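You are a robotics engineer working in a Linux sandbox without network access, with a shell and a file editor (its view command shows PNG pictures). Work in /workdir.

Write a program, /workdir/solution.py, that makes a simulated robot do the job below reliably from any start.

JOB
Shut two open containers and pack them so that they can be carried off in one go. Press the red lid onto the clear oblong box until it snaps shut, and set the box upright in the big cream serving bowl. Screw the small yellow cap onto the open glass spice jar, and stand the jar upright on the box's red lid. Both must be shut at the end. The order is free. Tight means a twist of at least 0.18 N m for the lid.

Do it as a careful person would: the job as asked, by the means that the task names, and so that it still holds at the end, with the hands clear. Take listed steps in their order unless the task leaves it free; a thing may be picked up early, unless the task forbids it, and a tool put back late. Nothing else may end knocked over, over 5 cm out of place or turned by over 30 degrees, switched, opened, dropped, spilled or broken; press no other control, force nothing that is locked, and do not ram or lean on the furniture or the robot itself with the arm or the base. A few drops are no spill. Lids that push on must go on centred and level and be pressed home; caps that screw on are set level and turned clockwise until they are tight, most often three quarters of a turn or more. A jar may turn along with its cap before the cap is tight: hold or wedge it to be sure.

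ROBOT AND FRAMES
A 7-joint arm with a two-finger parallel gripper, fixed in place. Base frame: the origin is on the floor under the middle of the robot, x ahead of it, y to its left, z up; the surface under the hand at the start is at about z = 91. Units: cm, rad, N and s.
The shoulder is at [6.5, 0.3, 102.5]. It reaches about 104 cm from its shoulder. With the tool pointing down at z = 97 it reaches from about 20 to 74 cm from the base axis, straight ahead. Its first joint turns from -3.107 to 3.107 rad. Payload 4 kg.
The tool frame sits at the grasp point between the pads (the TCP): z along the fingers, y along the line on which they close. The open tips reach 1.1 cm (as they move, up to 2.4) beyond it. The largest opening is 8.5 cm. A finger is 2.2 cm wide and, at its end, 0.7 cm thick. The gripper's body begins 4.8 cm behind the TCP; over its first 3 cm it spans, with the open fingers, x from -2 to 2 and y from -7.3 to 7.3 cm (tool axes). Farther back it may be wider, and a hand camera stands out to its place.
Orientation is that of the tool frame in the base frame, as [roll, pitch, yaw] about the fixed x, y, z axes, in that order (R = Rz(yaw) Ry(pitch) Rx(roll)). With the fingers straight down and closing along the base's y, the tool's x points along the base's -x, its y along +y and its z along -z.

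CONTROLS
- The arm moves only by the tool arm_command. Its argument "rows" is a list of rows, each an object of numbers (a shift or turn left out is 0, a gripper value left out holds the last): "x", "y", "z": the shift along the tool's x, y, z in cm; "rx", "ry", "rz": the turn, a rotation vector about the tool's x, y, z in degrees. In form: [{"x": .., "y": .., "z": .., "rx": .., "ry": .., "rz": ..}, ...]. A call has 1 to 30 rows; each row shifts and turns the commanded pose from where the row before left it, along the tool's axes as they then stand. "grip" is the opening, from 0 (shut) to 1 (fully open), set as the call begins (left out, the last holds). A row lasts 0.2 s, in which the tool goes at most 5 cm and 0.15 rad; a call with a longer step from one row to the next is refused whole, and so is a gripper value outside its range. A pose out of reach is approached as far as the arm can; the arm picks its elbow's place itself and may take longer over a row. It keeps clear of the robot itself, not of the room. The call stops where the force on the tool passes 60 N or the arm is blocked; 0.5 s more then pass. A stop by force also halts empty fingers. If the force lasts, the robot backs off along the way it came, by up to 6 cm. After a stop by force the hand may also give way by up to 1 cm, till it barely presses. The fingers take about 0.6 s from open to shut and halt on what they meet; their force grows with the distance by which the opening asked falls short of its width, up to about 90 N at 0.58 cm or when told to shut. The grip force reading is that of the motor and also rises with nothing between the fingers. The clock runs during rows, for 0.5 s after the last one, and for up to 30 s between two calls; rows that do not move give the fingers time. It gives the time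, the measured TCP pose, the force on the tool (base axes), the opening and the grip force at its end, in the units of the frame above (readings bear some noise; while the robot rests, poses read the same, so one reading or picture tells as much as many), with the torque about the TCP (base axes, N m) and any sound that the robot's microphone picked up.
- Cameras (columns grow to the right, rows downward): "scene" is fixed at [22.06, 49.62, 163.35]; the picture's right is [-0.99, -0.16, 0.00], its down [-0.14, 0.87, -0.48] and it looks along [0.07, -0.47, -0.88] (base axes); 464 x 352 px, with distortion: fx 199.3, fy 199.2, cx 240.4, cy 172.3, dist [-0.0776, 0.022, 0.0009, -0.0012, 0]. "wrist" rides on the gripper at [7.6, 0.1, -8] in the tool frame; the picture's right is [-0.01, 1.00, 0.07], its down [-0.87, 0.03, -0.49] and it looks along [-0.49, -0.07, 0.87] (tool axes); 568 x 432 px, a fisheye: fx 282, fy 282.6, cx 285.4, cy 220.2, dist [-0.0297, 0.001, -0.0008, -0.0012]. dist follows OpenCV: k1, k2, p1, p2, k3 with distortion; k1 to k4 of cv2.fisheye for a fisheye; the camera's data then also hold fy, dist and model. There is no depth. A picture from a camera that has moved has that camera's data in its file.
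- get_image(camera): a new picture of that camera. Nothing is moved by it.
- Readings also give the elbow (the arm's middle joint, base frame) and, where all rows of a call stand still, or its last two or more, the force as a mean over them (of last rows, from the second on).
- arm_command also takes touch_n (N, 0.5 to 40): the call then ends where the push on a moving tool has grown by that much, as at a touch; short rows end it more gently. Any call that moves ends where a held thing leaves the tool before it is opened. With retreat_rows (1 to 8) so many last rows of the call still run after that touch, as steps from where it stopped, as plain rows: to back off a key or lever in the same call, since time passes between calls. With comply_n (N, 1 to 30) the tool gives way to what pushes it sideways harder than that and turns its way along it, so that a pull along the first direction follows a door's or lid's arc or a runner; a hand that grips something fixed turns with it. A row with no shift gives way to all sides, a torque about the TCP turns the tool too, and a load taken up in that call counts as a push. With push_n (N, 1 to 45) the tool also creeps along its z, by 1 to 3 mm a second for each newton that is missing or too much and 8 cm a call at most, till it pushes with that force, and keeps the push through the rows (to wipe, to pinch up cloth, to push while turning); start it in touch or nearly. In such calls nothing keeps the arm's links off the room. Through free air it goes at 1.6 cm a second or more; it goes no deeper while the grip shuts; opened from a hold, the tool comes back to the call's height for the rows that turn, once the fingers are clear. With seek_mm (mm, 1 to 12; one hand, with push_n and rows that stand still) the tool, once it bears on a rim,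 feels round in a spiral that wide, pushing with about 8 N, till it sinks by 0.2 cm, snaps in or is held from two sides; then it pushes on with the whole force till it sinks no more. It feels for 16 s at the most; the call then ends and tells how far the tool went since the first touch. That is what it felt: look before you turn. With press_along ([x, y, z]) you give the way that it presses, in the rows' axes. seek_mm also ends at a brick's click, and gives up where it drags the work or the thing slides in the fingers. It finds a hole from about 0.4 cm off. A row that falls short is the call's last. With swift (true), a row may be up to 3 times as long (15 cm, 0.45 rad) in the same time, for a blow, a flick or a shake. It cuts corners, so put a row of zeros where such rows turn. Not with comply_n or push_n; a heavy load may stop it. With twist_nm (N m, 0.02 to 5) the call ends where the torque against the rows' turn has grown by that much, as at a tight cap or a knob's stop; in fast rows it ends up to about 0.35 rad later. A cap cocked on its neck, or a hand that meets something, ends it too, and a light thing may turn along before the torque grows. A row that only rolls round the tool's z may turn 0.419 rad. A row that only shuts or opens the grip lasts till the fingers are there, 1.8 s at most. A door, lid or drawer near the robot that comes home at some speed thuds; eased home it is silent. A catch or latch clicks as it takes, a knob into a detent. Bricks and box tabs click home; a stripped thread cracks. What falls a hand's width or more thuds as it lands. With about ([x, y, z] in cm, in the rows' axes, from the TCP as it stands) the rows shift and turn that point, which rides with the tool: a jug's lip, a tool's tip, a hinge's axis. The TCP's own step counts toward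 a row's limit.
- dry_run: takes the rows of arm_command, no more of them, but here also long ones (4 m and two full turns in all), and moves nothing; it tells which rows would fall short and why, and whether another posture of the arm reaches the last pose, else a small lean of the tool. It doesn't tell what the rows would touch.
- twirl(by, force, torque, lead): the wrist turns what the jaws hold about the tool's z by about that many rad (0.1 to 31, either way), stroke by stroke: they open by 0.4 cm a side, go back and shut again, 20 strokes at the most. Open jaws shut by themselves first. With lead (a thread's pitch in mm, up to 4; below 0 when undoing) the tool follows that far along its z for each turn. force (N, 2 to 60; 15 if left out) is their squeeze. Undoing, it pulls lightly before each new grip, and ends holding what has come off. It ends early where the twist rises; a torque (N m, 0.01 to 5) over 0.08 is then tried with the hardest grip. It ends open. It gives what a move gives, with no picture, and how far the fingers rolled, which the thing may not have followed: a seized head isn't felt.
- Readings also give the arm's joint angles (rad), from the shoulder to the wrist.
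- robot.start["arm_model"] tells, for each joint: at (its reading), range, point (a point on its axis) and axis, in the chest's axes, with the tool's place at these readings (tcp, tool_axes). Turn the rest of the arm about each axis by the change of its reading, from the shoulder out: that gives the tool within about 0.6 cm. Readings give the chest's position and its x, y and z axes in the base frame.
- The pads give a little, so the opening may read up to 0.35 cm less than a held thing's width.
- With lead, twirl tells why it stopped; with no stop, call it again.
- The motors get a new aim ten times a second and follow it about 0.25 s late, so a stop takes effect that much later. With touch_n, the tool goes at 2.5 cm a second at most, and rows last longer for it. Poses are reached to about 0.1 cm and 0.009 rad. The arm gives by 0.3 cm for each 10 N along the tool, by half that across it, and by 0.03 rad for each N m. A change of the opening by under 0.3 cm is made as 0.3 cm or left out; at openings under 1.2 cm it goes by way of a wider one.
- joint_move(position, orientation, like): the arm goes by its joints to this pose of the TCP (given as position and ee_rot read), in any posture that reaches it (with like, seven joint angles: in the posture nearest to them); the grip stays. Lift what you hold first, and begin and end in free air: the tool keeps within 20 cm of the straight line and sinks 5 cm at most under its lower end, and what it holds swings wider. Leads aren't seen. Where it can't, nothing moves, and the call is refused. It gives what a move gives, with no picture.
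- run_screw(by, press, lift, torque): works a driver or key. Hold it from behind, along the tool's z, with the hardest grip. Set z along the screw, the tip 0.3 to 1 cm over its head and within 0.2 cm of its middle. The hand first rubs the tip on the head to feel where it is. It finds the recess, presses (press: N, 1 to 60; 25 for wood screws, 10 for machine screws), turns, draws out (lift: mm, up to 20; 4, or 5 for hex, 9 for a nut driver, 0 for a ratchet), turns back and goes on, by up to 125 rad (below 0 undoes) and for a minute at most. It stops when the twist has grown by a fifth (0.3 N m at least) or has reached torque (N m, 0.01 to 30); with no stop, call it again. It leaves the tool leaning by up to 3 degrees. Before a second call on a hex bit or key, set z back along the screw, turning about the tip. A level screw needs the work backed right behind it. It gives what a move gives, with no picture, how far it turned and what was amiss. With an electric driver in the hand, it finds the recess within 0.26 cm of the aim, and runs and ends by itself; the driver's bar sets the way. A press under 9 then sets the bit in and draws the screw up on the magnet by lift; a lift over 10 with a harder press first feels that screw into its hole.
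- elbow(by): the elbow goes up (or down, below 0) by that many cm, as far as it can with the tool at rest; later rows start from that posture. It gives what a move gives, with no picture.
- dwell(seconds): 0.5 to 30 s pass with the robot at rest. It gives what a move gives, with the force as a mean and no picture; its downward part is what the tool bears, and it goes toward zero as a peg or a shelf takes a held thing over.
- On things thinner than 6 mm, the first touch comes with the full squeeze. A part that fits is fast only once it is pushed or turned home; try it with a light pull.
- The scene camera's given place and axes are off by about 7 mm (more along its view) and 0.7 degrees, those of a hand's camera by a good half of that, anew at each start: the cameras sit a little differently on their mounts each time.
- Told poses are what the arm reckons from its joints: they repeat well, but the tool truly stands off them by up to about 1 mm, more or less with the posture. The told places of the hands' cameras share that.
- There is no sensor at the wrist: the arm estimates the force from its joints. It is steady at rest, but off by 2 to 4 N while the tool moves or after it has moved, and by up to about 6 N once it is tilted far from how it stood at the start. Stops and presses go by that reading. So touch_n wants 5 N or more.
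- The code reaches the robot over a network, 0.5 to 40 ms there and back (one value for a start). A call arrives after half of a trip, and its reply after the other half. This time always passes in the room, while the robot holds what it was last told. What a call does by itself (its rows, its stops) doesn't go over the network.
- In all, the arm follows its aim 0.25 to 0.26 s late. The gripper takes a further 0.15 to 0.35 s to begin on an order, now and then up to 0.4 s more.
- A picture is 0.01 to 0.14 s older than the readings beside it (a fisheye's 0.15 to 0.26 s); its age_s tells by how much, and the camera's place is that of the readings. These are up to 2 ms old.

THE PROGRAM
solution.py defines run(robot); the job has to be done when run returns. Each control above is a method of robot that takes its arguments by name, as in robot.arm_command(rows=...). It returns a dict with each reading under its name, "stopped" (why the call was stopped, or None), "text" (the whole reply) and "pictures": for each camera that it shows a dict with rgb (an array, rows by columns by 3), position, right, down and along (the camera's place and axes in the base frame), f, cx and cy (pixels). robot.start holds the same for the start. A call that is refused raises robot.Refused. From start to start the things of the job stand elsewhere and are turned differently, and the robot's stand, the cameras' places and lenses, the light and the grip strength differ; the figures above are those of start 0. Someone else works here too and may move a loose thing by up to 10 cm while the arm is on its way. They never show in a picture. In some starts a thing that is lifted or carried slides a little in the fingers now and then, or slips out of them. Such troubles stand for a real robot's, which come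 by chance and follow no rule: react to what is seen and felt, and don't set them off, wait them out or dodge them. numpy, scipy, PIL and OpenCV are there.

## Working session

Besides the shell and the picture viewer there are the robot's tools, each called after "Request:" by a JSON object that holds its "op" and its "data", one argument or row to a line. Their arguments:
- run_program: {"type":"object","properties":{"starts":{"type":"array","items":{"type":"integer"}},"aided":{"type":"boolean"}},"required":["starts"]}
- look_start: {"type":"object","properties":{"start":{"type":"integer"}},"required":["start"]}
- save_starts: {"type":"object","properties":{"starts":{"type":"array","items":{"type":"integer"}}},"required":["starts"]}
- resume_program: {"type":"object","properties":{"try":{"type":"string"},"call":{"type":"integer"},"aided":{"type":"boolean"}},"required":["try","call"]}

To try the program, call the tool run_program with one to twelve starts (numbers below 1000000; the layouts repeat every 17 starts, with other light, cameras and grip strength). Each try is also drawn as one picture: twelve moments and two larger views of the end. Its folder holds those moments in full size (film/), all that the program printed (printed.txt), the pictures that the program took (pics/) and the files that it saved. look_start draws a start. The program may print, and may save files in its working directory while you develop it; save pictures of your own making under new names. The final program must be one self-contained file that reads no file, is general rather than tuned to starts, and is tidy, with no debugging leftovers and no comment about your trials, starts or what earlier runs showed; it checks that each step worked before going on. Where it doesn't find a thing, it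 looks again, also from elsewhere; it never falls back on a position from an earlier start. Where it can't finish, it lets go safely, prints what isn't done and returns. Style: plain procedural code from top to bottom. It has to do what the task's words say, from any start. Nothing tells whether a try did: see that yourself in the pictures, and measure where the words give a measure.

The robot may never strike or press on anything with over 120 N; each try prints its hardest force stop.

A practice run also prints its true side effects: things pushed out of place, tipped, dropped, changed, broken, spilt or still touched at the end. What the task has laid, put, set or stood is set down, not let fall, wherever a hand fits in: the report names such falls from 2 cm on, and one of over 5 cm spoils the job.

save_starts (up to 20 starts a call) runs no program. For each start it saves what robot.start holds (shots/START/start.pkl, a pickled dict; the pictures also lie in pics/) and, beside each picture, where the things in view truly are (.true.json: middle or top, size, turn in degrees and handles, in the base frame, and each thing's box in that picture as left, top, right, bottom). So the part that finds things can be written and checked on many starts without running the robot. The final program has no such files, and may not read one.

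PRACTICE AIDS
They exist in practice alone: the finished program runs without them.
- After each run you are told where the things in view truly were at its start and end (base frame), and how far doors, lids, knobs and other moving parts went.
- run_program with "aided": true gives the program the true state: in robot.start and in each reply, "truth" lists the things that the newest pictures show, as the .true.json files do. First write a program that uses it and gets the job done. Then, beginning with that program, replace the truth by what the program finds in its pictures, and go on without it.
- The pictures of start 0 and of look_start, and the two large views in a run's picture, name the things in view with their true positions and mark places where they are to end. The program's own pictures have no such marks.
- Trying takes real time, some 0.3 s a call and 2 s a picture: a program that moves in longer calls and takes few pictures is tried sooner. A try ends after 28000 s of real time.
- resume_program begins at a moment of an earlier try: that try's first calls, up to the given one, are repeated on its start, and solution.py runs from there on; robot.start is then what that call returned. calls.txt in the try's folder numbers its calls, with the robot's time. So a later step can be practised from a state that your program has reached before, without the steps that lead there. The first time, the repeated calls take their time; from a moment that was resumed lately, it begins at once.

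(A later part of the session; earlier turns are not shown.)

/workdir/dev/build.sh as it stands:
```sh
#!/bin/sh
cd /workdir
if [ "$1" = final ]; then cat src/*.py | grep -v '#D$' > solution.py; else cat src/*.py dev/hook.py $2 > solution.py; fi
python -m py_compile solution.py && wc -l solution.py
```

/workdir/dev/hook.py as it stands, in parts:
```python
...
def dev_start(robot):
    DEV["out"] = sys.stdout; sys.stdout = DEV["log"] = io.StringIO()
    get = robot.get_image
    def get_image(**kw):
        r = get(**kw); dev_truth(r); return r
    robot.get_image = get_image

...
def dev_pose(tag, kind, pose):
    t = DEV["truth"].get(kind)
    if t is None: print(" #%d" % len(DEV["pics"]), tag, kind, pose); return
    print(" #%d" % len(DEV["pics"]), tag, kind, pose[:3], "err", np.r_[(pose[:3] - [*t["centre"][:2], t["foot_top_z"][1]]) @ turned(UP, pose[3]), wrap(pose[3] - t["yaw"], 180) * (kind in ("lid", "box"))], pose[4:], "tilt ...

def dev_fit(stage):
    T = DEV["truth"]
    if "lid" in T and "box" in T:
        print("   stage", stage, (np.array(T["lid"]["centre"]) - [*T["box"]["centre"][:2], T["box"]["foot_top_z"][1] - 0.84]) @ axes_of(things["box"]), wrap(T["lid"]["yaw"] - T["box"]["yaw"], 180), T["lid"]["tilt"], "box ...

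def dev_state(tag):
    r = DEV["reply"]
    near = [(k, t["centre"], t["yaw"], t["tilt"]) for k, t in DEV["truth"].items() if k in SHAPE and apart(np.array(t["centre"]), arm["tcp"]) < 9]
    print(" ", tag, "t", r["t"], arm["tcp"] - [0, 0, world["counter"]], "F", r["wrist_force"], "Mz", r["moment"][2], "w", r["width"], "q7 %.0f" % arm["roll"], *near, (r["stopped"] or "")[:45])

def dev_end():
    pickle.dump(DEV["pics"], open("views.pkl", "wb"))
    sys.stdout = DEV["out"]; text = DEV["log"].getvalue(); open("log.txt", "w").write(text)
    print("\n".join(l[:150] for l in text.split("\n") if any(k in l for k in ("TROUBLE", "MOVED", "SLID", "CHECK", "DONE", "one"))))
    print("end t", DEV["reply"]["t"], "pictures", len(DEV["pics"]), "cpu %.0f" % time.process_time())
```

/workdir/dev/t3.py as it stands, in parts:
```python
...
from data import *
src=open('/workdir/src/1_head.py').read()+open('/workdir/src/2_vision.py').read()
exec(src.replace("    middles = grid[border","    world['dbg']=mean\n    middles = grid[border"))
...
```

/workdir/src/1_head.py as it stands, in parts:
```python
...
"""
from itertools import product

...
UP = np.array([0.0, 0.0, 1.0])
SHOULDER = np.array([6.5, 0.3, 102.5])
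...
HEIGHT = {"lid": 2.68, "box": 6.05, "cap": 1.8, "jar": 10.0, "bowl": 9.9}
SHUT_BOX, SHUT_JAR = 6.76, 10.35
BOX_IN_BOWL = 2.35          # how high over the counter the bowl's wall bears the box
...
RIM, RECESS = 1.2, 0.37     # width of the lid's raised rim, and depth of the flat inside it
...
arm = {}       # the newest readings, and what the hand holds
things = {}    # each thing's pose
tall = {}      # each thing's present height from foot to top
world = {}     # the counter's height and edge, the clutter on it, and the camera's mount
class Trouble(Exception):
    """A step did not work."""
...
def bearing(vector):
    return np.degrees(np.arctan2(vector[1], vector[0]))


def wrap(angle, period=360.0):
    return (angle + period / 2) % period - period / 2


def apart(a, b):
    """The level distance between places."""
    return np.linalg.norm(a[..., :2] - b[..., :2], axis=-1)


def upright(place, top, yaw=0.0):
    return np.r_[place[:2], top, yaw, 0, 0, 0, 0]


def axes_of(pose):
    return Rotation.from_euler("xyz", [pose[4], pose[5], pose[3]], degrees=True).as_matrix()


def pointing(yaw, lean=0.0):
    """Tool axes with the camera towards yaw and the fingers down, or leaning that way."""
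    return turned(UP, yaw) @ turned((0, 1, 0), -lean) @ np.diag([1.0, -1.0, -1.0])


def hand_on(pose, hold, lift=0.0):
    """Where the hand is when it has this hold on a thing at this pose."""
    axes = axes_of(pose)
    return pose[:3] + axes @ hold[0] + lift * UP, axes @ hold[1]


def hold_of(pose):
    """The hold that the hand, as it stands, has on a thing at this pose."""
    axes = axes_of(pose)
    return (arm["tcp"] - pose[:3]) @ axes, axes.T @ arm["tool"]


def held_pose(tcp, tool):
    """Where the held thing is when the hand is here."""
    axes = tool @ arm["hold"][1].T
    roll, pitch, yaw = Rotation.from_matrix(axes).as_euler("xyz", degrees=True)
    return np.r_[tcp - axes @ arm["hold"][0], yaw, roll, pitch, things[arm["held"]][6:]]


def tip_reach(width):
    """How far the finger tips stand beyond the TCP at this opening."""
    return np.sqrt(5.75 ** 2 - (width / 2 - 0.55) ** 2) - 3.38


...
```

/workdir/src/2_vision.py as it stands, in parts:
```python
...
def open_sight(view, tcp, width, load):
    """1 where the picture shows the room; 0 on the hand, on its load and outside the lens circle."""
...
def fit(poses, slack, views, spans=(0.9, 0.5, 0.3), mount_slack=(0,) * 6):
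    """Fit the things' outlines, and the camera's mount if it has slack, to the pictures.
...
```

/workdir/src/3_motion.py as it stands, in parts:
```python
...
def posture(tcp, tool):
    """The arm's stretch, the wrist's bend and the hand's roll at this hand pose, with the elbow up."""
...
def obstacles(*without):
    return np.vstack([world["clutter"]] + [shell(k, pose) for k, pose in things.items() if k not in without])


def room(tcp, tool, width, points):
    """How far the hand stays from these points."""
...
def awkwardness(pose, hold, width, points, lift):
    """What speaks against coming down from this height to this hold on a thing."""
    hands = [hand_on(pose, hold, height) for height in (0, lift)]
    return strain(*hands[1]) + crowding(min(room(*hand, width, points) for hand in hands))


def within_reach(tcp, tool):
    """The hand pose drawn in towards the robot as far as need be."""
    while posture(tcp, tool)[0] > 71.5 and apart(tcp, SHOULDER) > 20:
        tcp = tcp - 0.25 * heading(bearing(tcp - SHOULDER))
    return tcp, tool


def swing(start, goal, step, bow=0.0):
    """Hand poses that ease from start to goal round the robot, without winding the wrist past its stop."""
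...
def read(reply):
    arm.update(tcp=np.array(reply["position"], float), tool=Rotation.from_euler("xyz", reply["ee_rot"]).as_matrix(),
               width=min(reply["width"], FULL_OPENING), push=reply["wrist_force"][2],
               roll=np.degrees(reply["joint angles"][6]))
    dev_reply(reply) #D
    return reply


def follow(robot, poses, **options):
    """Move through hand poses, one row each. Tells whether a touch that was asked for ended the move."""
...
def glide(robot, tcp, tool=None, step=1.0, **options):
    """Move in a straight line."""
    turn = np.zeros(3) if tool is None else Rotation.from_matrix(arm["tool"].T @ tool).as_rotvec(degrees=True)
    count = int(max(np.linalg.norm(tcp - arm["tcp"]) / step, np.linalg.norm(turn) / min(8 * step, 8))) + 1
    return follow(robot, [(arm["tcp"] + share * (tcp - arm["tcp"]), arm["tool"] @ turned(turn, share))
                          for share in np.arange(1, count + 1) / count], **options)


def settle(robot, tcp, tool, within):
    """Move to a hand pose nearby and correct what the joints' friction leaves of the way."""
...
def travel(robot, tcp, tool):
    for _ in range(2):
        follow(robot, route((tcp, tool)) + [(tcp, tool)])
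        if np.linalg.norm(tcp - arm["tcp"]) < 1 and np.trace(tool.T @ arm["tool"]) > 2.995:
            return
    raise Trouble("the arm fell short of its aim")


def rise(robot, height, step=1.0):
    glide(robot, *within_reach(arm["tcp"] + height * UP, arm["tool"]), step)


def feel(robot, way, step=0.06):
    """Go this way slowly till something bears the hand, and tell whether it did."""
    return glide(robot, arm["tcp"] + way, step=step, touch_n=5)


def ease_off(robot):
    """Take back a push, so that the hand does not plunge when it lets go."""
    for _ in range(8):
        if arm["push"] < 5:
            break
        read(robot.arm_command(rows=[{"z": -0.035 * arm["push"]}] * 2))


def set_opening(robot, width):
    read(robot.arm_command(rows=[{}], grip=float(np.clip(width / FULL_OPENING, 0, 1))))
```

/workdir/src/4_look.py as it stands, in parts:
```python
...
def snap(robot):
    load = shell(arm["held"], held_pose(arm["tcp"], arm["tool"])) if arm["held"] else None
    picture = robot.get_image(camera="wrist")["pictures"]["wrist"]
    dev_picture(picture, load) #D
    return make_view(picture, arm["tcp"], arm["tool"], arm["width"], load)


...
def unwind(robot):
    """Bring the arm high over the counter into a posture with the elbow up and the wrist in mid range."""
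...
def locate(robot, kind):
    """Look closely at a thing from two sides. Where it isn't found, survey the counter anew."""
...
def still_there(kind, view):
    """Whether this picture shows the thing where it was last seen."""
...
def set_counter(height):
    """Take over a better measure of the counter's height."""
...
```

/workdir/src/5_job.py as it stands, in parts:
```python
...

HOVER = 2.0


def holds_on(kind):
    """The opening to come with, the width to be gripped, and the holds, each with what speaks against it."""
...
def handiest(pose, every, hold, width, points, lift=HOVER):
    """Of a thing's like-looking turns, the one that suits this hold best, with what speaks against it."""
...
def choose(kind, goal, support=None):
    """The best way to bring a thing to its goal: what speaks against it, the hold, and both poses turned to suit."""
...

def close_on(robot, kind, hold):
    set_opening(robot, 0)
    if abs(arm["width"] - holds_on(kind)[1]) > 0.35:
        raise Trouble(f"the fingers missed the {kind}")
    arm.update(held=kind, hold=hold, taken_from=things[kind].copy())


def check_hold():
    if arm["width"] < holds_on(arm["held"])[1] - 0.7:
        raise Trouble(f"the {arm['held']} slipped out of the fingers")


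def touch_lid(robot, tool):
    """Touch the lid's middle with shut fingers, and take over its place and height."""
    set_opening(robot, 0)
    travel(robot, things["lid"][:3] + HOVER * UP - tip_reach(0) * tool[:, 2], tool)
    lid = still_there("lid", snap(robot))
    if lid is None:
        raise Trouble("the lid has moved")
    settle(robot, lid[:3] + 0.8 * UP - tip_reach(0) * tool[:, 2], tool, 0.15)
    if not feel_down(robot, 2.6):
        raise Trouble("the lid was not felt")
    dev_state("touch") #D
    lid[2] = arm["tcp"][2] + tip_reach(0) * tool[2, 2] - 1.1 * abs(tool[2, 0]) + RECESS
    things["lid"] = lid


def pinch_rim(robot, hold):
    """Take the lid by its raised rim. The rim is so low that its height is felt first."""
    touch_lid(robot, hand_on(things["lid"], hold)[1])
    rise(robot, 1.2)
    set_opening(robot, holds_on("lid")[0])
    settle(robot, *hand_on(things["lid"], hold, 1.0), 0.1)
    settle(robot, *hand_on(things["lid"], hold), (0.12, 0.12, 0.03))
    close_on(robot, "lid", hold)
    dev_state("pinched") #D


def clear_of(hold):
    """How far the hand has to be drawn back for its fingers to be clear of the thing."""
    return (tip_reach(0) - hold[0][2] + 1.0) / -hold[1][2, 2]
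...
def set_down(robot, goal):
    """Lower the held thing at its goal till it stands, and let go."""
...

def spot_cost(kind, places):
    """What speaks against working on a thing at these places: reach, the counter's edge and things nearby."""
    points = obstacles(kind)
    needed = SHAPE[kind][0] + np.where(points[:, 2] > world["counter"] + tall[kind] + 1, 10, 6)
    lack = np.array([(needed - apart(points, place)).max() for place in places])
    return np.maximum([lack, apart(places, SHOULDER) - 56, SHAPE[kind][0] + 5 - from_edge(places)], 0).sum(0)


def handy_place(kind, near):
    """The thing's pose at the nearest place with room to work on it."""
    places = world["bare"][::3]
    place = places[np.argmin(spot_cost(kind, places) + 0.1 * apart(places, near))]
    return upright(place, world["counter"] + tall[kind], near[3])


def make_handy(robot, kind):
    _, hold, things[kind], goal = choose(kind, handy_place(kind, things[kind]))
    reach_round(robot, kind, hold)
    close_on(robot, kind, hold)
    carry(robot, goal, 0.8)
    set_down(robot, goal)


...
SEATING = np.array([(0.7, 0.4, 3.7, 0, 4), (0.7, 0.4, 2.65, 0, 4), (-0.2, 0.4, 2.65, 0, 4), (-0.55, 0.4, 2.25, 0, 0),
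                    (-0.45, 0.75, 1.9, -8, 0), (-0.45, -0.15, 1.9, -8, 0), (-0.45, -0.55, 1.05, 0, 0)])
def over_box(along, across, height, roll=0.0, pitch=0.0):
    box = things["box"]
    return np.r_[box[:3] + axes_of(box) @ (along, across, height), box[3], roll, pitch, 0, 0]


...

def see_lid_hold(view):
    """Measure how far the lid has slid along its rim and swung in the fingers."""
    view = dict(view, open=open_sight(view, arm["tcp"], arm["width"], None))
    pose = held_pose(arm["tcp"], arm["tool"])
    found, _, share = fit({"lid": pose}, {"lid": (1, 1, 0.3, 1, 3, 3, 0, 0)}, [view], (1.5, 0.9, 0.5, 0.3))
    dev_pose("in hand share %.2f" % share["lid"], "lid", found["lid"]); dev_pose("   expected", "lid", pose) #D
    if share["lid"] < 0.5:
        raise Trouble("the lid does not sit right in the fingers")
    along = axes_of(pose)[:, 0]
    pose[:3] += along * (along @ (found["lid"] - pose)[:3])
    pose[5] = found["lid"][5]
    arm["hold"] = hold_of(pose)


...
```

```bash
cd /workdir && cp src/5_job.py dev/old_5_job.py && python - <<'EOF'
s = open('src/5_job.py').read()
a, b = s.index("def close_on("), s.index("def spot_cost(")
s = s[:a] + '''def close_on(robot, kind, hold):
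    """Grip firmly, but so that the fingers won't snap shut and fling the thing if it slips."""
    set_opening(robot, holds_on(kind)[1] - SQUEEZE)
    if not gripping(kind):
        raise Trouble(f"the fingers missed the {kind}")
    arm.update(held=kind, hold=hold, taken_from=things[kind].copy())


def gripping(kind):
    return abs(arm["width"] - holds_on(kind)[1]) < 0.6 * SQUEEZE


def check_hold():
    if not gripping(arm["held"]):
        raise Trouble(f"the {arm['held']} slipped out of the fingers")


def touch_top(robot, kind, tool):
    """Touch the middle of the lid or the cap with shut fingers, and take over its height."""
    pose, normal = things[kind], axes_of(things[kind])[:, 2]
    tcp = pose[:3] - tip_reach(0) * tool[:, 2] + (1.1 * abs(normal @ tool[:, 0]) - RECESS * (kind == "lid")) * normal
    set_opening(robot, 0)
    travel(robot, tcp + (HOVER + RECESS) * normal, tool)
    if kind == "lid" and not still_there(kind, snap(robot)):
        raise Trouble("the lid has moved")
    settle(robot, tcp + 1.2 * normal, tool, 0.15)
    if not feel(robot, -2.6 * normal):
        raise Trouble(f"the {kind} was not felt")
    dev_state("touch") #D
    pose[:3] += normal * (normal @ (arm["tcp"] - tcp))


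def pinch_rim(robot, hold):
    """Take the lid by its raised rim. The rim is so low that its height is felt first."""
    touch_top(robot, "lid", hand_on(things["lid"], hold)[1])
    tcp, tool = hand_on(things["lid"], hold)
    glide(robot, arm["tcp"] - 1.2 * tool[:, 2])
    set_opening(robot, holds_on("lid")[0])
    settle(robot, tcp - tool[:, 2], tool, 0.1)
    settle(robot, tcp, tool, (0.12, 0.12, 0.03))
    close_on(robot, "lid", hold)
    dev_state("pinched") #D


def clear_of(hold):
    """How far the hand has to be drawn back for its fingers to be clear of the thing."""
    return (tip_reach(0) - hold[0][2] + 1.0) / -hold[1][2, 2]


def reach_round(robot, kind, hold):
    """Come down on a thing with open fingers."""
    set_opening(robot, holds_on(kind)[0])
    tcp, tool = hand_on(things[kind], hold)
    travel(robot, tcp - clear_of(hold) * tool[:, 2], tool)
    if not still_there(kind, snap(robot)):
        raise Trouble(f"the {kind} has moved")
    if glide(robot, tcp, tool, 0.45, touch_n=9):
        raise Trouble(f"the hand met something on its way to the {kind}")
    settle(robot, tcp, tool, 0.1)


def release(robot):
    """Open the fingers and draw them back."""
    kind = arm["held"]
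    ease_off(robot)
    pose = held_pose(arm["tcp"], arm["tool"])
    things[kind], arm["held"] = upright(pose, pose[2], pose[3]), None
    set_opening(robot, holds_on(kind)[0])
    glide(robot, *within_reach(arm["tcp"] - clear_of(arm["hold"]) * arm["tool"][:, 2], arm["tool"]))
    dev_state("released") #D


def see_hold(view):
    """Measure how the lid or the cap has slid and swung in the fingers."""
    kind = arm["held"]
    view = dict(view, open=open_sight(view, arm["tcp"], arm["width"], None))
    pose = held_pose(arm["tcp"], arm["tool"])
    slack = (1, 1, 0.3, 1, 3, 3, 0, 0) if kind == "lid" else (0.2, 0.2, 1, 0, 1, 1, 0, 0)
    found, _, share = fit({kind: pose}, {kind: slack}, [view], (1.5, 0.9, 0.5, 0.3))
    dev_pose("in hand share %.2f" % share[kind], kind, found[kind]); dev_pose("   expected", kind, pose) #D
    if share[kind] < 0.5:
        raise Trouble(f"the {kind} does not sit right in the fingers")
    found[kind][3] = pose[3]
    (place, axes), (seen_place, seen_axes) = arm["hold"], hold_of(found[kind])
    arm["hold"] = (np.r_[seen_place[0], place[1:]], seen_axes) if kind == "lid" else (np.r_[place[:2], seen_place[2]], axes)


def carry(robot, pose, lift=0.0):
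    if np.linalg.norm(arm["tcp"] - hand_on(arm["taken_from"], arm["hold"])[0]) < 0.5:
        rise(robot, 0.8, 0.4)
    travel(robot, *hand_on(pose, arm["hold"], lift))
    check_hold()


def carry_over(robot, kind, pose_over):
    """Carry the held thing to its pose over another, following that one if it has been moved meanwhile."""
    for _ in range(3):
        carry(robot, pose_over())
        view = snap(robot)
        if still_there(kind, view):
            return view
        yaw = things[kind][3]
        pose = locate(robot, kind)
        things[kind] = upright(pose, pose[2], yaw + wrap(pose[3] - yaw, 180))
    raise Trouble(f"the {kind} keeps moving")


def lower(robot, goal):
    """Lower the held thing over its goal till it stands."""
    tcp, tool = hand_on(goal, arm["hold"])
    settle(robot, np.r_[tcp[:2], arm["tcp"][2]], tool, 0.1)
    if not feel(robot, tcp - 1.2 * UP - arm["tcp"], 0.1):
        raise Trouble(f"nothing bears the {arm['held']}")
    dev_state("down") #D
    check_hold()


def let_go(robot):
    """After trouble, put back what is still held, or note where it fell, and draw the hand clear."""
    read(robot.dwell(seconds=1))
    kind = arm["held"]
    if kind and gripping(kind):
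        place = handy_place(kind, arm["taken_from"])
        ease_off(robot)
        rise(robot, HOVER, 0.4)
        carry(robot, place, HOVER)
        lower(robot, place)
        release(robot)
        return
    if kind:
        pose = held_pose(arm["tcp"], arm["tool"])
        things[kind], arm["held"] = upright(pose, world["counter"] + tall[kind], pose[3]), None
    ease_off(robot)
    set_opening(robot, arm["width"] + 1.5)
    glide(robot, *within_reach(arm["tcp"] - 3 * arm["tool"][:, 2], arm["tool"]), 0.5)


''' + s[b:]
s = s.replace("HOVER = 2.0\n", "HOVER = 2.0\nSQUEEZE = 0.5\n")
s = s.replace('''    carry(robot, goal, 0.8)
    set_down(robot, goal)
''', '''    carry(robot, goal, 1.2)
    lower(robot, goal)
    release(robot)
    locate(robot, kind)
''')
a = s.index("def see_lid_hold(")
s = s[:a] + '''def tilt_of(pose):
    return np.degrees(np.arccos(min(axes_of(pose)[2, 2], 1.0)))


def lay_lid(robot):
    flat = tilt_of(things["lid"]) < 2.5 and things["lid"][2] < world["counter"] + HEIGHT["lid"] + 1
    cost, hold, things["lid"], goal = choose("lid", over_box(0, 0, 1), "box")
    things["box"][3] = goal[3]
    pinch_rim(robot, hold)
    if flat:
        set_counter(things["lid"][2] - HEIGHT["lid"])
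    for _ in range(3):
        see_hold(carry_over(robot, "box", beside_box))
        side = -np.sign(axes_of(things["box"])[:, 1] @ (things["box"][:3] - SHOULDER))
        stages = SEATING * (1, side, 1, side, 1)
        settle(robot, *hand_on(over_box(*stages[0]), arm["hold"]), 0.08)
        path = np.vstack([np.linspace(a, b, 6)[1:] for a, b in zip(stages, stages[1:])])
        caught = follow(robot, [hand_on(over_box(*stage), arm["hold"]) for stage in path], touch_n=12)
        dev_fit(caught) #D
        check_hold()
        if not caught:
            release(robot)
            things["box"][:2], things["lid"][2] = things["lid"][:2], world["counter"] + SHUT_BOX
            return
        rise(robot, over_box(*stages[0])[2] - held_pose(arm["tcp"], arm["tool"])[2], 0.4)
    raise Trouble("the lid does not go onto the box")


def fingertip(kind, *without):
    """Tool axes, as near to upright as the arm reaches, with which to press on a thing."""
    above = upright(things[kind], things[kind][2] + tip_reach(0), bearing(arm["tool"][:, 0]))
    options = []
    for lean in (0, 6, 12):
        hold = (np.zeros(3), pointing(0, lean))
        cost, pose = handiest(above, 15, hold, 0, obstacles(kind, *without))
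        options.append((cost + 0.1 * lean, hand_on(pose, hold)[1]))
    return min(options, key=lambda option: option[0])[1]


def lid_lies_right(robot):
    """Whether the lid lies level with its skirt down round the box. The fingers stay on it if it does."""
    if abs(things["lid"][2] - world["counter"] - SHUT_BOX) > 1 or tilt_of(things["lid"]) > 2:
        return False
    touch_top(robot, "lid", fingertip("lid", "box"))
    print("loose top", round(things["lid"][2] - world["counter"], 2)) #D
    if abs(things["lid"][2] - world["counter"] - SHUT_BOX) < 0.38:
        return True
    rise(robot, HOVER)
    return False


def shut_box(robot):
    if apart(locate(robot, "lid"), things["box"]) > 12:
        locate(robot, "box")
    if not lid_lies_right(robot):
        lay_lid(robot)
        if not lid_lies_right(robot):
            raise Trouble("the lid lies askew on the box")
    for force in (25, 45, 45):
        reply = read(robot.arm_command(rows=[{}] * 8, push_n=force, press_along=(-UP @ arm["tool"]).tolist()))
        dev_state("pressed") #D
        if "snap" in str(reply.get("heard")):
            break
    else:
        raise Trouble("the lid did not snap shut")
    tall["lid"], things["lid"][2] = SHUT_BOX, world["counter"] + SHUT_BOX
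    del things["box"]
    ease_off(robot)
    rise(robot, HOVER)


def stow_box(robot):
    top = world["counter"] + BOX_IN_BOWL + SHUT_BOX
    locate(robot, "bowl")
    locate(robot, "lid")
    _, hold, things["lid"], goal = choose("lid", upright(things["bowl"], top))
    pinch_rim(robot, hold)
    see_hold(carry_over(robot, "bowl", lambda: upright(things["bowl"], top + 3.0, goal[3])))
    lower(robot, upright(things["bowl"], top, goal[3]))
    release(robot)
    lid = locate(robot, "lid")
    if abs(lid[2] - top) > 1 or tilt_of(lid) > 5:
        raise Trouble("the box does not stand upright in the bowl")


# ---------------------------------------------------------------- the jar

def centre(robot, kind, height):
    """Grip a round thing twice, crosswise if there is room, which tells exactly where its middle is."""
    width, points, options = holds_on(kind)[0], obstacles(kind), []
    hold = ((height - tall[kind]) * UP, pointing(0))
    turns = [upright(things[kind], things[kind][2], yaw) for yaw in range(0, 450, 15)]
    costs = [awkwardness(pose, hold, width, points, HOVER) + 0.001 * abs(posture(*hand_on(pose, hold))[2]) for pose in turns]
    for first, steps in product(range(24), (6, 4, 3, 0)):
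        options.append((max(costs[first:first + steps + 1]) + 0.1 * (6 - steps) ** 2, first, 15 * steps))
    cost, first, angle = min(options)
    print("centre cost", kind, round(cost, 2), angle) #D
    pose = things[kind] = turns[first]
    reach_round(robot, kind, hold)
    for turn in sorted({0, angle}):
        arm["held"], hold = None, (hold[0], pointing(turn))
        set_opening(robot, width)
        settle(robot, *hand_on(pose, hold), 0.08)
        close_on(robot, kind, hold)
        jaws = arm["tool"][:, 1]
        pose[:3] += jaws * (jaws @ (arm["tcp"] - pose[:3]))
    dev_pose("centred", kind, pose) #D
    arm["hold"] = hold_of(pose)


def on_lip():
    """The cap's pose where it would rest on the jar's lip, turned as suits the arm."""
    lip = upright(things["jar"], world["counter"] + HEIGHT["jar"] + HEIGHT["cap"])
    return handiest(lip, 15, arm["hold"], arm["width"], obstacles("jar", "cap"))[1]


def lay_cap(robot):
    """Bring the cap onto the jar's neck. It stays in the hand."""
    centre(robot, "jar", 6.8)
    release(robot)
    centre(robot, "cap", 2.55)
    see_hold(carry_over(robot, "jar", lambda: on_lip() + (0, 0, HOVER, 0, 0, 0, 0, 0)))
    goal = on_lip()
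    settle(robot, *hand_on(goal, arm["hold"], 0.4), (0.04, 0.04, 0.15))
    dev_state("cap over jar") #D
    if not feel(robot, -2.4 * UP):
        raise Trouble("the jar is not under the cap")
    dev_state("cap touch") #D
    if held_pose(arm["tcp"], arm["tool"])[2] > goal[2] - 0.6:
        read(robot.arm_command(rows=[{}] * 2, push_n=10, seek_mm=4))
        dev_state("CHECK seek") #D
    check_hold()
    if held_pose(arm["tcp"], arm["tool"])[2] > goal[2] - 0.6:
        raise Trouble("the cap does not go onto the neck")


def free_sweep():
    """The yaws, from first to last, through which the hand can turn clockwise where it stands."""
    points = obstacles("jar", "cap")
    yaws = bearing(arm["tcp"] - SHOULDER) + np.arange(110, -111, -10)
    free = [room(arm["tcp"], pointing(yaw), 6, points) > 2 for yaw in yaws]
    runs = [[yaw for yaw, _ in run] for clear, run in groupby(zip(yaws, free), lambda pair: pair[1]) if clear]
    if max(map(len, runs), default=0) < 6:
        raise Trouble("there is no room to turn the cap")
    return max(runs, key=len)


def wind_back(robot, yaw):
    """Take a new grip on the cap at this yaw."""
    ease_off(robot)
    tcp = arm["tcp"]
    set_opening(robot, 6)
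    follow(robot, swing((tcp, arm["tool"]), (tcp, pointing(yaw)), 2))
    settle(robot, tcp, pointing(yaw), 0.07)
    set_opening(robot, 0)
    check_hold()


def screw_down(robot):
    """Run the cap down, then tighten it, pressing the jar on the counter so that it can't turn along."""
    yaws = free_sweep()
    for _ in range(int(np.ceil(400 / (yaws[0] - yaws[-1])))):
        wind_back(robot, yaws[0])
        read(robot.arm_command(rows=[{"rz": 10.0}] * (len(yaws) - 1), push_n=10, twist_nm=0.3))
        dev_state("stroke") #D
    for twist in (0.4, 0.35, 0.3, 0.26, 0.22, 0.19):
        wind_back(robot, yaws[0])
        read(robot.arm_command(rows=[{}] * 6, push_n=45))
        stopped = read(robot.arm_command(rows=[{"rz": 3.0}] * min(len(yaws) * 3 - 3, 20), push_n=45, twist_nm=twist))["stopped"]
        dev_state("tighten %g" % twist) #D
        if stopped and "torque" in stopped:
            print("CHECK tight at", twist) #D
            return True
    return False


def shut_jar(robot):
    unwind(robot)
    if spot_cost("jar", locate(robot, "jar")[None, :3])[0] > 2:
        make_handy(robot, "jar")
    locate(robot, "cap")
    lay_cap(robot)
    tight = screw_down(robot)
    release(robot)
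    if not tight:
        raise Trouble("the cap did not come tight")
    things["cap"], tall["cap"] = upright(things["cap"], world["counter"] + SHUT_JAR), SHUT_JAR
    del things["jar"]


def stow_jar(robot):
    top = things["lid"][2] - RECESS + SHUT_JAR
    locate(robot, "cap")
    _, hold, things["cap"], goal = choose("cap", upright(things["lid"], top), "lid")
    reach_round(robot, "cap", hold)
    close_on(robot, "cap", hold)
    carry_over(robot, "lid", lambda: upright(things["lid"], top + 3.0, goal[3]))
    lower(robot, upright(things["lid"], top, goal[3]))
    release(robot)
    cap = locate(robot, "cap")
    if apart(cap, things["lid"]) > 2:
        raise Trouble("the jar does not stand on the lid")


STEPS = ((take_stock, "find the things"), (shut_box, "shut the box"), (stow_box, "set the box in the bowl"),
         (shut_jar, "shut the jar"), (stow_jar, "stand the jar on the box"))


def succeeds(robot, step):
    try:
        step(robot)
        return True
    except (Trouble, robot.Refused) as trouble:
        print("TROUBLE", step.__name__, trouble); dev_state("trouble") #D
        return False


def run(robot):
    arm.update(held=None)
    tall.update(HEIGHT)
    world.update(counter=91.0, mount=np.zeros(6), clutter=np.zeros((0, 3)))
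    read(robot.start)
    steps, failures = list(STEPS), 0
    while steps and failures < 6:
        if succeeds(robot, steps[0][0]):
            steps, failures = steps[1:], 0
        else:
            failures += 1
            if not any(succeeds(robot, let_go) for _ in range(3)):
                break
    succeeds(robot, unwind)
    print("Not done: " + ", ".join(name for _, name in steps) if steps else "Done.")
'''
open('src/5_job.py', 'w').write(s)
s = open('src/1_head.py').read()
s = s.replace("import product", "import groupby, product")
open('src/1_head.py', 'w').write(s)
s = open('dev/hook.py').read()
s += '''
dev_run = run
def run(robot):
    dev_start(robot)
    try: dev_run(robot)
    except SystemExit: print("TROUBLE gave up (dev)")
    finally: dev_end()
'''
s = s.replace('''print("\\n".join(l[:150] for l in text.split("\\n") if any(k in l for k in ("TROUBLE", "MOVED", "SLID", "CHECK", "DONE", "one"))))''',
 '''print("\\n".join([l[:170] for l in text.split("\\n") if any(k in l for k in ("TROUBLE", "MOVED", "SLID", "CHECK", "Done", "Not done"))][:25]))''')
open('dev/hook.py', 'w').write(s)
EOF
dev/build.sh dev
```

```text
1268 solution.py
```

Request:
{"op": "run_program", "data": {
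  "starts": [0,1,3,4,5,6],
  "aided": true
}}

```text
start 0: the program ran to its end; ended at 218 s after 103 calls; force stops 0; side effects: none; picture: runs/028_start0/film.png
truly, at the start (base frame, cm): food box middle [70.9, 6.1, 94.0], turned -81.0 degrees; serving bowl top [57.6, -26.8, 91.8], turned 74.0 degrees; cumin jar middle [50.4, 13.0, 96.0], turned -9.0 degrees; lid middle [49.5, 41.2, 92.8], turned -108.0 degrees; lid middle [47.0, -0.4, 91.9], turned -37.0 degrees; serving bowl middle [57.6, -26.8, 96.0], turned 74.0 degrees; pepper mill head middle [64.9, 25.2, 105.3], turned to 0.0 degrees (shut 0.0, open 360.0); salt shaker middle [68.6, 18.7, 95.4], turned -56.0 degrees; pepper mill middle [64.9, 25.2, 96.9], turned -47.0 degrees
truly, at the end (base frame, cm): food box middle [70.8, 6.7, 94.0], turned -81.0 degrees; serving bowl top [57.6, -26.8, 91.8], turned 74.0 degrees; cumin jar middle [50.4, 13.0, 96.0], turned -9.0 degrees; lid middle [70.4, 6.7, 97.6], turned 99.0 degrees; pepper mill head middle [64.9, 25.2, 105.3], turned to 0.0 degrees (shut 0.0, open 360.0); salt shaker middle [68.6, 18.7, 95.4], turned -56.0 degrees; pepper mill middle [64.9, 25.2, 96.9], turned -47.0 degrees; lid middle [47.0, -0.4, 91.9], turned -37.0 degrees; citrus press lever middle [97.3, 5.1, 104.0], turned to -0.0 degrees (shut 143.0, open 0.0); potato masher middle [71.2, 41.7, 94.0], turned 104.0 degrees; peeled avocado half middle [91.1, -5.9, 92.9]; peeled avocado half middle [92.6, -9.5, 95.0]; peeled avocado half middle [88.5, -12.9, 92.9]; slotted strainer middle [100.3, 12.8, 96.2], turned -110.0 degrees; citrus press middle [101.7, 17.1, 96.0], turned -110.0 degrees; peeled avocado half middle [97.5, -5.2, 92.8]
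truly, parts that move: pepper mill head turns from 0 (shut) to 360 (open) degrees: 0 at the start, 0 to 0 on the way, 0 at the end; kitchen scale tare button slides from 0 (shut) to 2 (open) mm: -0 at the start, -0 to -0 on the way, -0 at the end; citrus press lever turns from 143 (shut) to 0 (open) degrees: -0 at the start, -0 to -0 on the way, -0 at the end
   SLID lid [-0.08  0.03  0.37] tilt 2 t 126.0 w 1.17
   SLID lid [-0.08  0.07  0.44] tilt 10 t 136.5 w 0.48
TROUBLE shut_box stopped in row 19: the held thing left the tool; the commanded pose is now the measured one
CHECK False lid truly unmoved
TROUBLE shut_box the lid has moved
TROUBLE lost sight of lid {'name': 'lid', 'centre': [70.4, 6.7, 97.6], 'size': [17.0, 9.8, 1.7], 'yaw': 99.0, 'tilt': 10, 'foot_top_z': [95.9, 99.2]}
TROUBLE lost sight of lid {'name': 'lid', 'centre': [70.4, 6.7, 97.6], 'size': [17.0, 9.8, 1.7], 'yaw': 99.0, 'tilt': 10, 'foot_top_z': [95.9, 99.2]}
TROUBLE gave up (dev)
end t 217.9 pictures 37 cpu 15

start 1: the program ran to its end; ended at 1025 s after 481 calls; force stops 0; side effects: none; picture: runs/028_start1/film.png
truly, at the start (base frame, cm): food box middle [46.9, -0.8, 93.9], turned -48.0 degrees; serving bowl top [48.7, -35.9, 91.6], turned 86.0 degrees; cumin jar middle [72.9, -30.3, 95.8], turned 149.0 degrees; lid middle [48.8, 18.6, 92.7], turned -56.0 degrees; salt shaker middle [64.8, 4.8, 95.2], turned -116.0 degrees; pepper mill head middle [74.0, 10.7, 105.2], turned to 0.0 degrees (shut 0.0, open 360.0); pepper mill middle [74.0, 10.7, 96.8], turned -69.0 degrees; lid middle [45.5, -17.3, 91.7], turned -106.0 degrees; potato masher middle [79.0, 31.4, 93.8], turned 72.0 degrees
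truly, at the end (base frame, cm): food box middle [49.0, -36.1, 96.3], turned -50.0 degrees; cumin jar middle [59.5, -16.8, 95.8], turned 90.0 degrees; lid middle [49.1, -36.1, 99.2], turned -50.0 degrees; lid middle [49.2, -6.9, 91.7], turned -116.0 degrees; salt shaker middle [64.8, 4.8, 95.2], turned -116.0 degrees; pepper mill head middle [74.0, 10.7, 105.2], turned to 0.0 degrees (shut 0.0, open 360.0); serving bowl middle [49.1, -36.2, 95.8], turned 81.0 degrees; pepper mill middle [74.0, 10.7, 96.8], turned -69.0 degrees
truly, parts that move: pepper mill head turns from 0 (shut) to 360 (open) degrees: 0 at the start, 0 to 0 on the way, 0 at the end; citrus press lever turns from 143 (shut) to 0 (open) degrees: -0 at the start, -0 to -0 on the way, -0 at the end
   SLID cap [-0.06 -0.06 -0.22] tilt 1 t 317.5 w 3.88
CHECK False jar truly unmoved
   SLID cap [-0.09  0.09 -0.45] tilt 1 t 321.2 w 3.88
CHECK False jar truly unmoved
CHECK False jar truly unmoved
TROUBLE shut_jar the jar keeps moving
   SLID cap [-0.11 -0.08 -0.42] tilt 0 t 361.2 w 3.84
CHECK False jar truly unmoved
   SLID cap [ 0.09  0.01 -0.69] tilt 1 t 452.4 w 3.84
CHECK False jar truly unmoved
   SLID cap [-0.06  0.14 -0.33] tilt 1 t 459.5 w 3.8
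CHECK False jar truly unmoved
TROUBLE shut_jar the jar keeps moving
   SLID cap [-0.14 -0.05 -0.41] tilt 0 t 572.1 w 3.84
CHECK False jar truly unmoved
   SLID cap [ 0.04  0.03 -0.41] tilt 0 t 582.0 w 3.8
   SLID cap [ 0.03 -0.08 -0.44] tilt 0 t 585.4 w 3.8
CHECK False jar truly unmoved
   SLID cap [ 0.18  0.   -0.3 ] tilt 0 t 595.1 w 3.8
CHECK False jar truly unmoved
   SLID cap [-0.09 -0.09 -0.26] tilt 0 t 608.1 w 3.8
TROUBLE shut_jar the jar keeps moving
   SLID cap [-0.09 -0.09 -0.5 ] tilt 1 t 705.3 w 3.84
CHECK False jar truly unmoved
   SLID cap [-0.03 -0.11 -0.33] tilt 1 t 718.4 w 3.84
end t 1025.0 pictures 122 cpu 36

start 3: the program ran to its end; ended at 1027 s after 497 calls; force stops 0; side effects: none; picture: runs/028_start3/film.png
truly, at the start (base frame, cm): food box middle [49.3, 12.6, 94.7], turned 85.0 degrees; serving bowl top [54.2, -21.2, 92.5], turned 88.0 degrees; cumin jar middle [70.7, 9.2, 96.7], turned 56.0 degrees; lid middle [49.5, 34.3, 93.5], turned -120.0 degrees; lid middle [49.8, -3.1, 92.6], turned -42.0 degrees; pepper mill head middle [64.7, 22.6, 106.0], turned to 0.0 degrees (shut 0.0, open 360.0); pepper mill middle [64.7, 22.6, 97.6], turned -32.0 degrees; serving bowl middle [54.2, -21.2, 96.7], turned 88.0 degrees; salt shaker middle [72.7, 17.5, 96.1], turned -38.0 degrees
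truly, at the end (base frame, cm): food box middle [54.0, -21.4, 97.2], turned -15.0 degrees; cumin jar middle [62.0, 5.2, 96.7], turned 9.0 degrees; lid middle [54.0, -21.3, 100.1], turned 165.0 degrees; lid middle [48.1, 3.9, 92.6], turned -42.0 degrees; pepper mill head middle [64.7, 22.6, 106.0], turned to 0.0 degrees (shut 0.0, open 360.0); pepper mill middle [64.7, 22.6, 97.6], turned -32.0 degrees; serving bowl middle [54.1, -21.3, 96.7], turned 88.0 degrees; salt shaker middle [72.7, 17.5, 96.1], turned -38.0 degrees
truly, parts that move: pepper mill head turns from 0 (shut) to 360 (open) degrees: 0 at the start, 0 to 0 on the way, 0 at the end; kitchen scale tare button slides from 0 (shut) to 2 (open) mm: -0 at the start, -0 to -0 on the way, -0 at the end; citrus press lever turns from 143 (shut) to 0 (open) degrees: -0 at the start, -0 to -0 on the way, -0 at the end
CHECK False jar truly unmoved
CHECK False jar truly unmoved
CHECK False jar truly unmoved
TROUBLE shut_jar the jar keeps moving
CHECK False jar truly unmoved
CHECK False jar truly unmoved
CHECK False jar truly unmoved
TROUBLE shut_jar the jar keeps moving
CHECK False jar truly unmoved
CHECK False jar truly unmoved
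CHECK False jar truly unmoved
TROUBLE shut_jar the jar keeps moving
CHECK False jar truly unmoved
CHECK False jar truly unmoved
CHECK False jar truly unmoved
TROUBLE shut_jar the jar keeps moving
CHECK False jar truly unmoved
CHECK False jar truly unmoved
CHECK False jar truly unmoved
TROUBLE shut_jar the jar keeps moving
CHECK False jar truly unmoved
CHECK False jar truly unmoved
CHECK False jar truly unmoved
TROUBLE shut_jar the jar keeps moving
Not done: shut the jar, stand the jar on the box
end t 1026.9 pictures 122 cpu 35

start 4: the program ran to its end; ended at 1016 s after 480 calls; force stops 0; side effects: none; picture: runs/028_start4/film.png
truly, at the start (base frame, cm): food box middle [60.2, -2.5, 93.8], turned 91.0 degrees; serving bowl top [47.6, -40.4, 91.6], turned 175.0 degrees; cumin jar middle [70.2, -5.9, 95.8], turned 1.0 degrees; lid middle [42.7, 30.0, 92.6], turned -102.0 degrees; pepper mill head middle [66.2, 19.4, 105.1], turned to 0.0 degrees (shut 0.0, open 360.0); pepper mill middle [66.2, 19.4, 96.7], turned -122.0 degrees
truly, at the end (base frame, cm): food box middle [47.5, -40.2, 96.2], turned 135.0 degrees; cumin jar middle [61.6, -5.6, 95.8], turned 0.0 degrees; lid middle [47.4, -40.2, 99.2], turned 135.0 degrees; lid middle [48.9, -16.0, 91.7], turned -104.0 degrees; serving bowl middle [47.4, -40.2, 95.8], turned 175.0 degrees; pepper mill head middle [66.2, 19.4, 105.1], turned to 0.0 degrees (shut 0.0, open 360.0); salt shaker middle [72.0, 10.1, 95.2], turned -100.0 degrees
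truly, parts that move: pepper mill head turns from 0 (shut) to 360 (open) degrees: 0 at the start, 0 to 0 on the way, 0 at the end; citrus press lever turns from 143 (shut) to 0 (open) degrees: -0 at the start, -0 to -0 on the way, -0 at the end
CHECK False jar truly unmoved
CHECK False jar truly unmoved
CHECK False jar truly unmoved
TROUBLE shut_jar the jar keeps moving
CHECK False jar truly unmoved
CHECK False jar truly unmoved
CHECK False jar truly unmoved
TROUBLE shut_jar the jar keeps moving
CHECK False jar truly unmoved
CHECK False jar truly unmoved
CHECK False jar truly unmoved
TROUBLE shut_jar the jar keeps moving
CHECK False jar truly unmoved
CHECK False jar truly unmoved
CHECK False jar truly unmoved
TROUBLE shut_jar the jar keeps moving
CHECK False jar truly unmoved
CHECK False jar truly unmoved
CHECK False jar truly unmoved
TROUBLE shut_jar the jar keeps moving
CHECK False jar truly unmoved
CHECK False jar truly unmoved
CHECK False jar truly unmoved
TROUBLE shut_jar the jar keeps moving
Not done: shut the jar, stand the jar on the box
end t 1015.5 pictures 122 cpu 33

start 5: the program ran to its end; ended at 275 s after 137 calls; force stops 0; side effects: none; picture: runs/028_start5/film.png
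truly, at the start (base frame, cm): food box middle [54.8, 5.7, 94.8], turned -145.0 degrees; serving bowl top [50.1, -36.1, 92.6], turned 98.0 degrees; cumin jar middle [64.6, -15.3, 96.8], turned 79.0 degrees; lid middle [51.0, 25.7, 93.6], turned -66.0 degrees; serving bowl middle [50.1, -36.1, 96.8], turned 98.0 degrees; lid middle [53.9, -9.4, 92.7], turned -78.0 degrees
truly, at the end (base frame, cm): food box middle [54.8, 5.7, 94.8], turned -145.0 degrees; cumin jar middle [64.6, -15.3, 96.8], turned 79.0 degrees; lid middle [56.0, -1.4, 95.9], turned -154.0 degrees; pepper mill head middle [71.4, 13.7, 106.1], turned to 0.0 degrees (shut 0.0, open 360.0); lid middle [53.9, -9.4, 92.7], turned -78.0 degrees; salt shaker middle [70.7, 5.0, 96.2], turned -132.0 degrees; pepper mill middle [71.4, 13.7, 97.7], turned -105.0 degrees; potato masher middle [77.0, 35.0, 94.8], turned 106.0 degrees; serving bowl middle [50.1, -36.1, 96.8], turned 98.0 degrees; citrus press lever middle [96.9, -6.0, 104.8], turned to -0.0 degrees (shut 143.0, open 0.0); peeled avocado half middle [89.5, -16.2, 93.7]
truly, parts that move: pepper mill head turns from 0 (shut) to 360 (open) degrees: 0 at the start, 0 to 0 on the way, 0 at the end; kitchen scale tare button slides from 0 (shut) to 2 (open) mm: -0 at the start, -0 to -0 on the way, -0 at the end; citrus press lever turns from 143 (shut) to 0 (open) degrees: -0 at the start, -0 to -0 on the way, -0 at the end
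   SLID lid [ 3.78 -3.91  8.09] tilt 4 t 110.7 w 0.73
TROUBLE shut_box stopped in row 8: the held thing left the tool; the commanded pose is now the measured one
   SLID lid [0.08 0.04 0.3 ] tilt 0 t 112.2 w 0.73
   SLID lid [2.75 0.92 8.37] tilt 1 t 166.8 w 0.64
TROUBLE shut_box stopped in row 10: the held thing left the tool; the commanded pose is now the measured one
   SLID lid [ 0.06 -0.02  0.21] tilt 0 t 168.4 w 0.64
   SLID lid [-0.86  5.91  3.69] tilt 24 t 213.7 w 0.64
TROUBLE shut_box stopped in row 10: the held thing left the tool; the commanded pose is now the measured one
   SLID lid [-1.69  0.63  1.51] tilt 46 t 215.2 w 0.64
TROUBLE lost sight of lid {'name': 'lid', 'centre': [56.0, -1.4, 95.9], 'size': [17.0, 9.8, 1.7], 'yaw': -154.0, 'tilt': 46, 'foot_top_z': [91.8, 100.0]}
TROUBLE lost sight of lid {'name': 'lid', 'centre': [56.0, -1.4, 95.9], 'size': [17.0, 9.8, 1.7], 'yaw': -154.0, 'tilt': 46, 'foot_top_z': [91.8, 100.0]}
TROUBLE gave up (dev)
end t 274.6 pictures 46 cpu 16

start 6: the program ran to its end; ended at 335 s after 150 calls; force stops 0; side effects: none; picture: runs/028_start6/film.png
truly, at the start (base frame, cm): food box middle [60.1, -0.6, 93.2], turned 87.0 degrees; serving bowl top [55.8, -30.0, 91.0], turned -6.0 degrees; cumin jar middle [47.3, 7.7, 95.2], turned 43.0 degrees; lid middle [59.5, 25.9, 92.0], turned -55.0 degrees; serving bowl middle [55.8, -30.0, 95.2], turned -6.0 degrees; lid middle [48.4, -12.1, 91.1], turned -80.0 degrees
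truly, at the end (base frame, cm): food box middle [60.1, -0.6, 93.2], turned 87.0 degrees; cumin jar middle [47.3, 7.7, 95.2], turned 43.0 degrees; lid middle [67.0, 36.7, 91.0], turned -10.0 degrees; pepper mill head middle [79.9, 16.2, 104.5], turned to 0.0 degrees (shut 0.0, open 360.0)
truly, parts that move: pepper mill head turns from 0 (shut) to 360 (open) degrees: 0 at the start, 0 to 0 on the way, 0 at the end; citrus press lever turns from 143 (shut) to 0 (open) degrees: -0 at the start, -0 to -0 on the way, -0 at the end
   SLID lid [-0.12 -4.31  8.33] tilt 0 t 113.5 w 0.6
TROUBLE shut_box stopped in row 6: the held thing left the tool; the commanded pose is now the measured one
   SLID lid [  1.13 -14.48  12.94] tilt 179 t 172.8 w 0.6
TROUBLE shut_box stopped in row 16: the held thing left the tool; the commanded pose is now the measured one
   SLID lid [-0.11  0.01  0.21] tilt 180 t 174.3 w 0.6
TROUBLE shut_box the arm fell short of its aim
TROUBLE shut_box the arm fell short of its aim
TROUBLE shut_box the arm fell short of its aim
TROUBLE shut_box the arm fell short of its aim
Not done: shut the box, set the box in the bowl, shut the jar, stand the jar on the box
end t 334.7 pictures 44 cpu 27
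```

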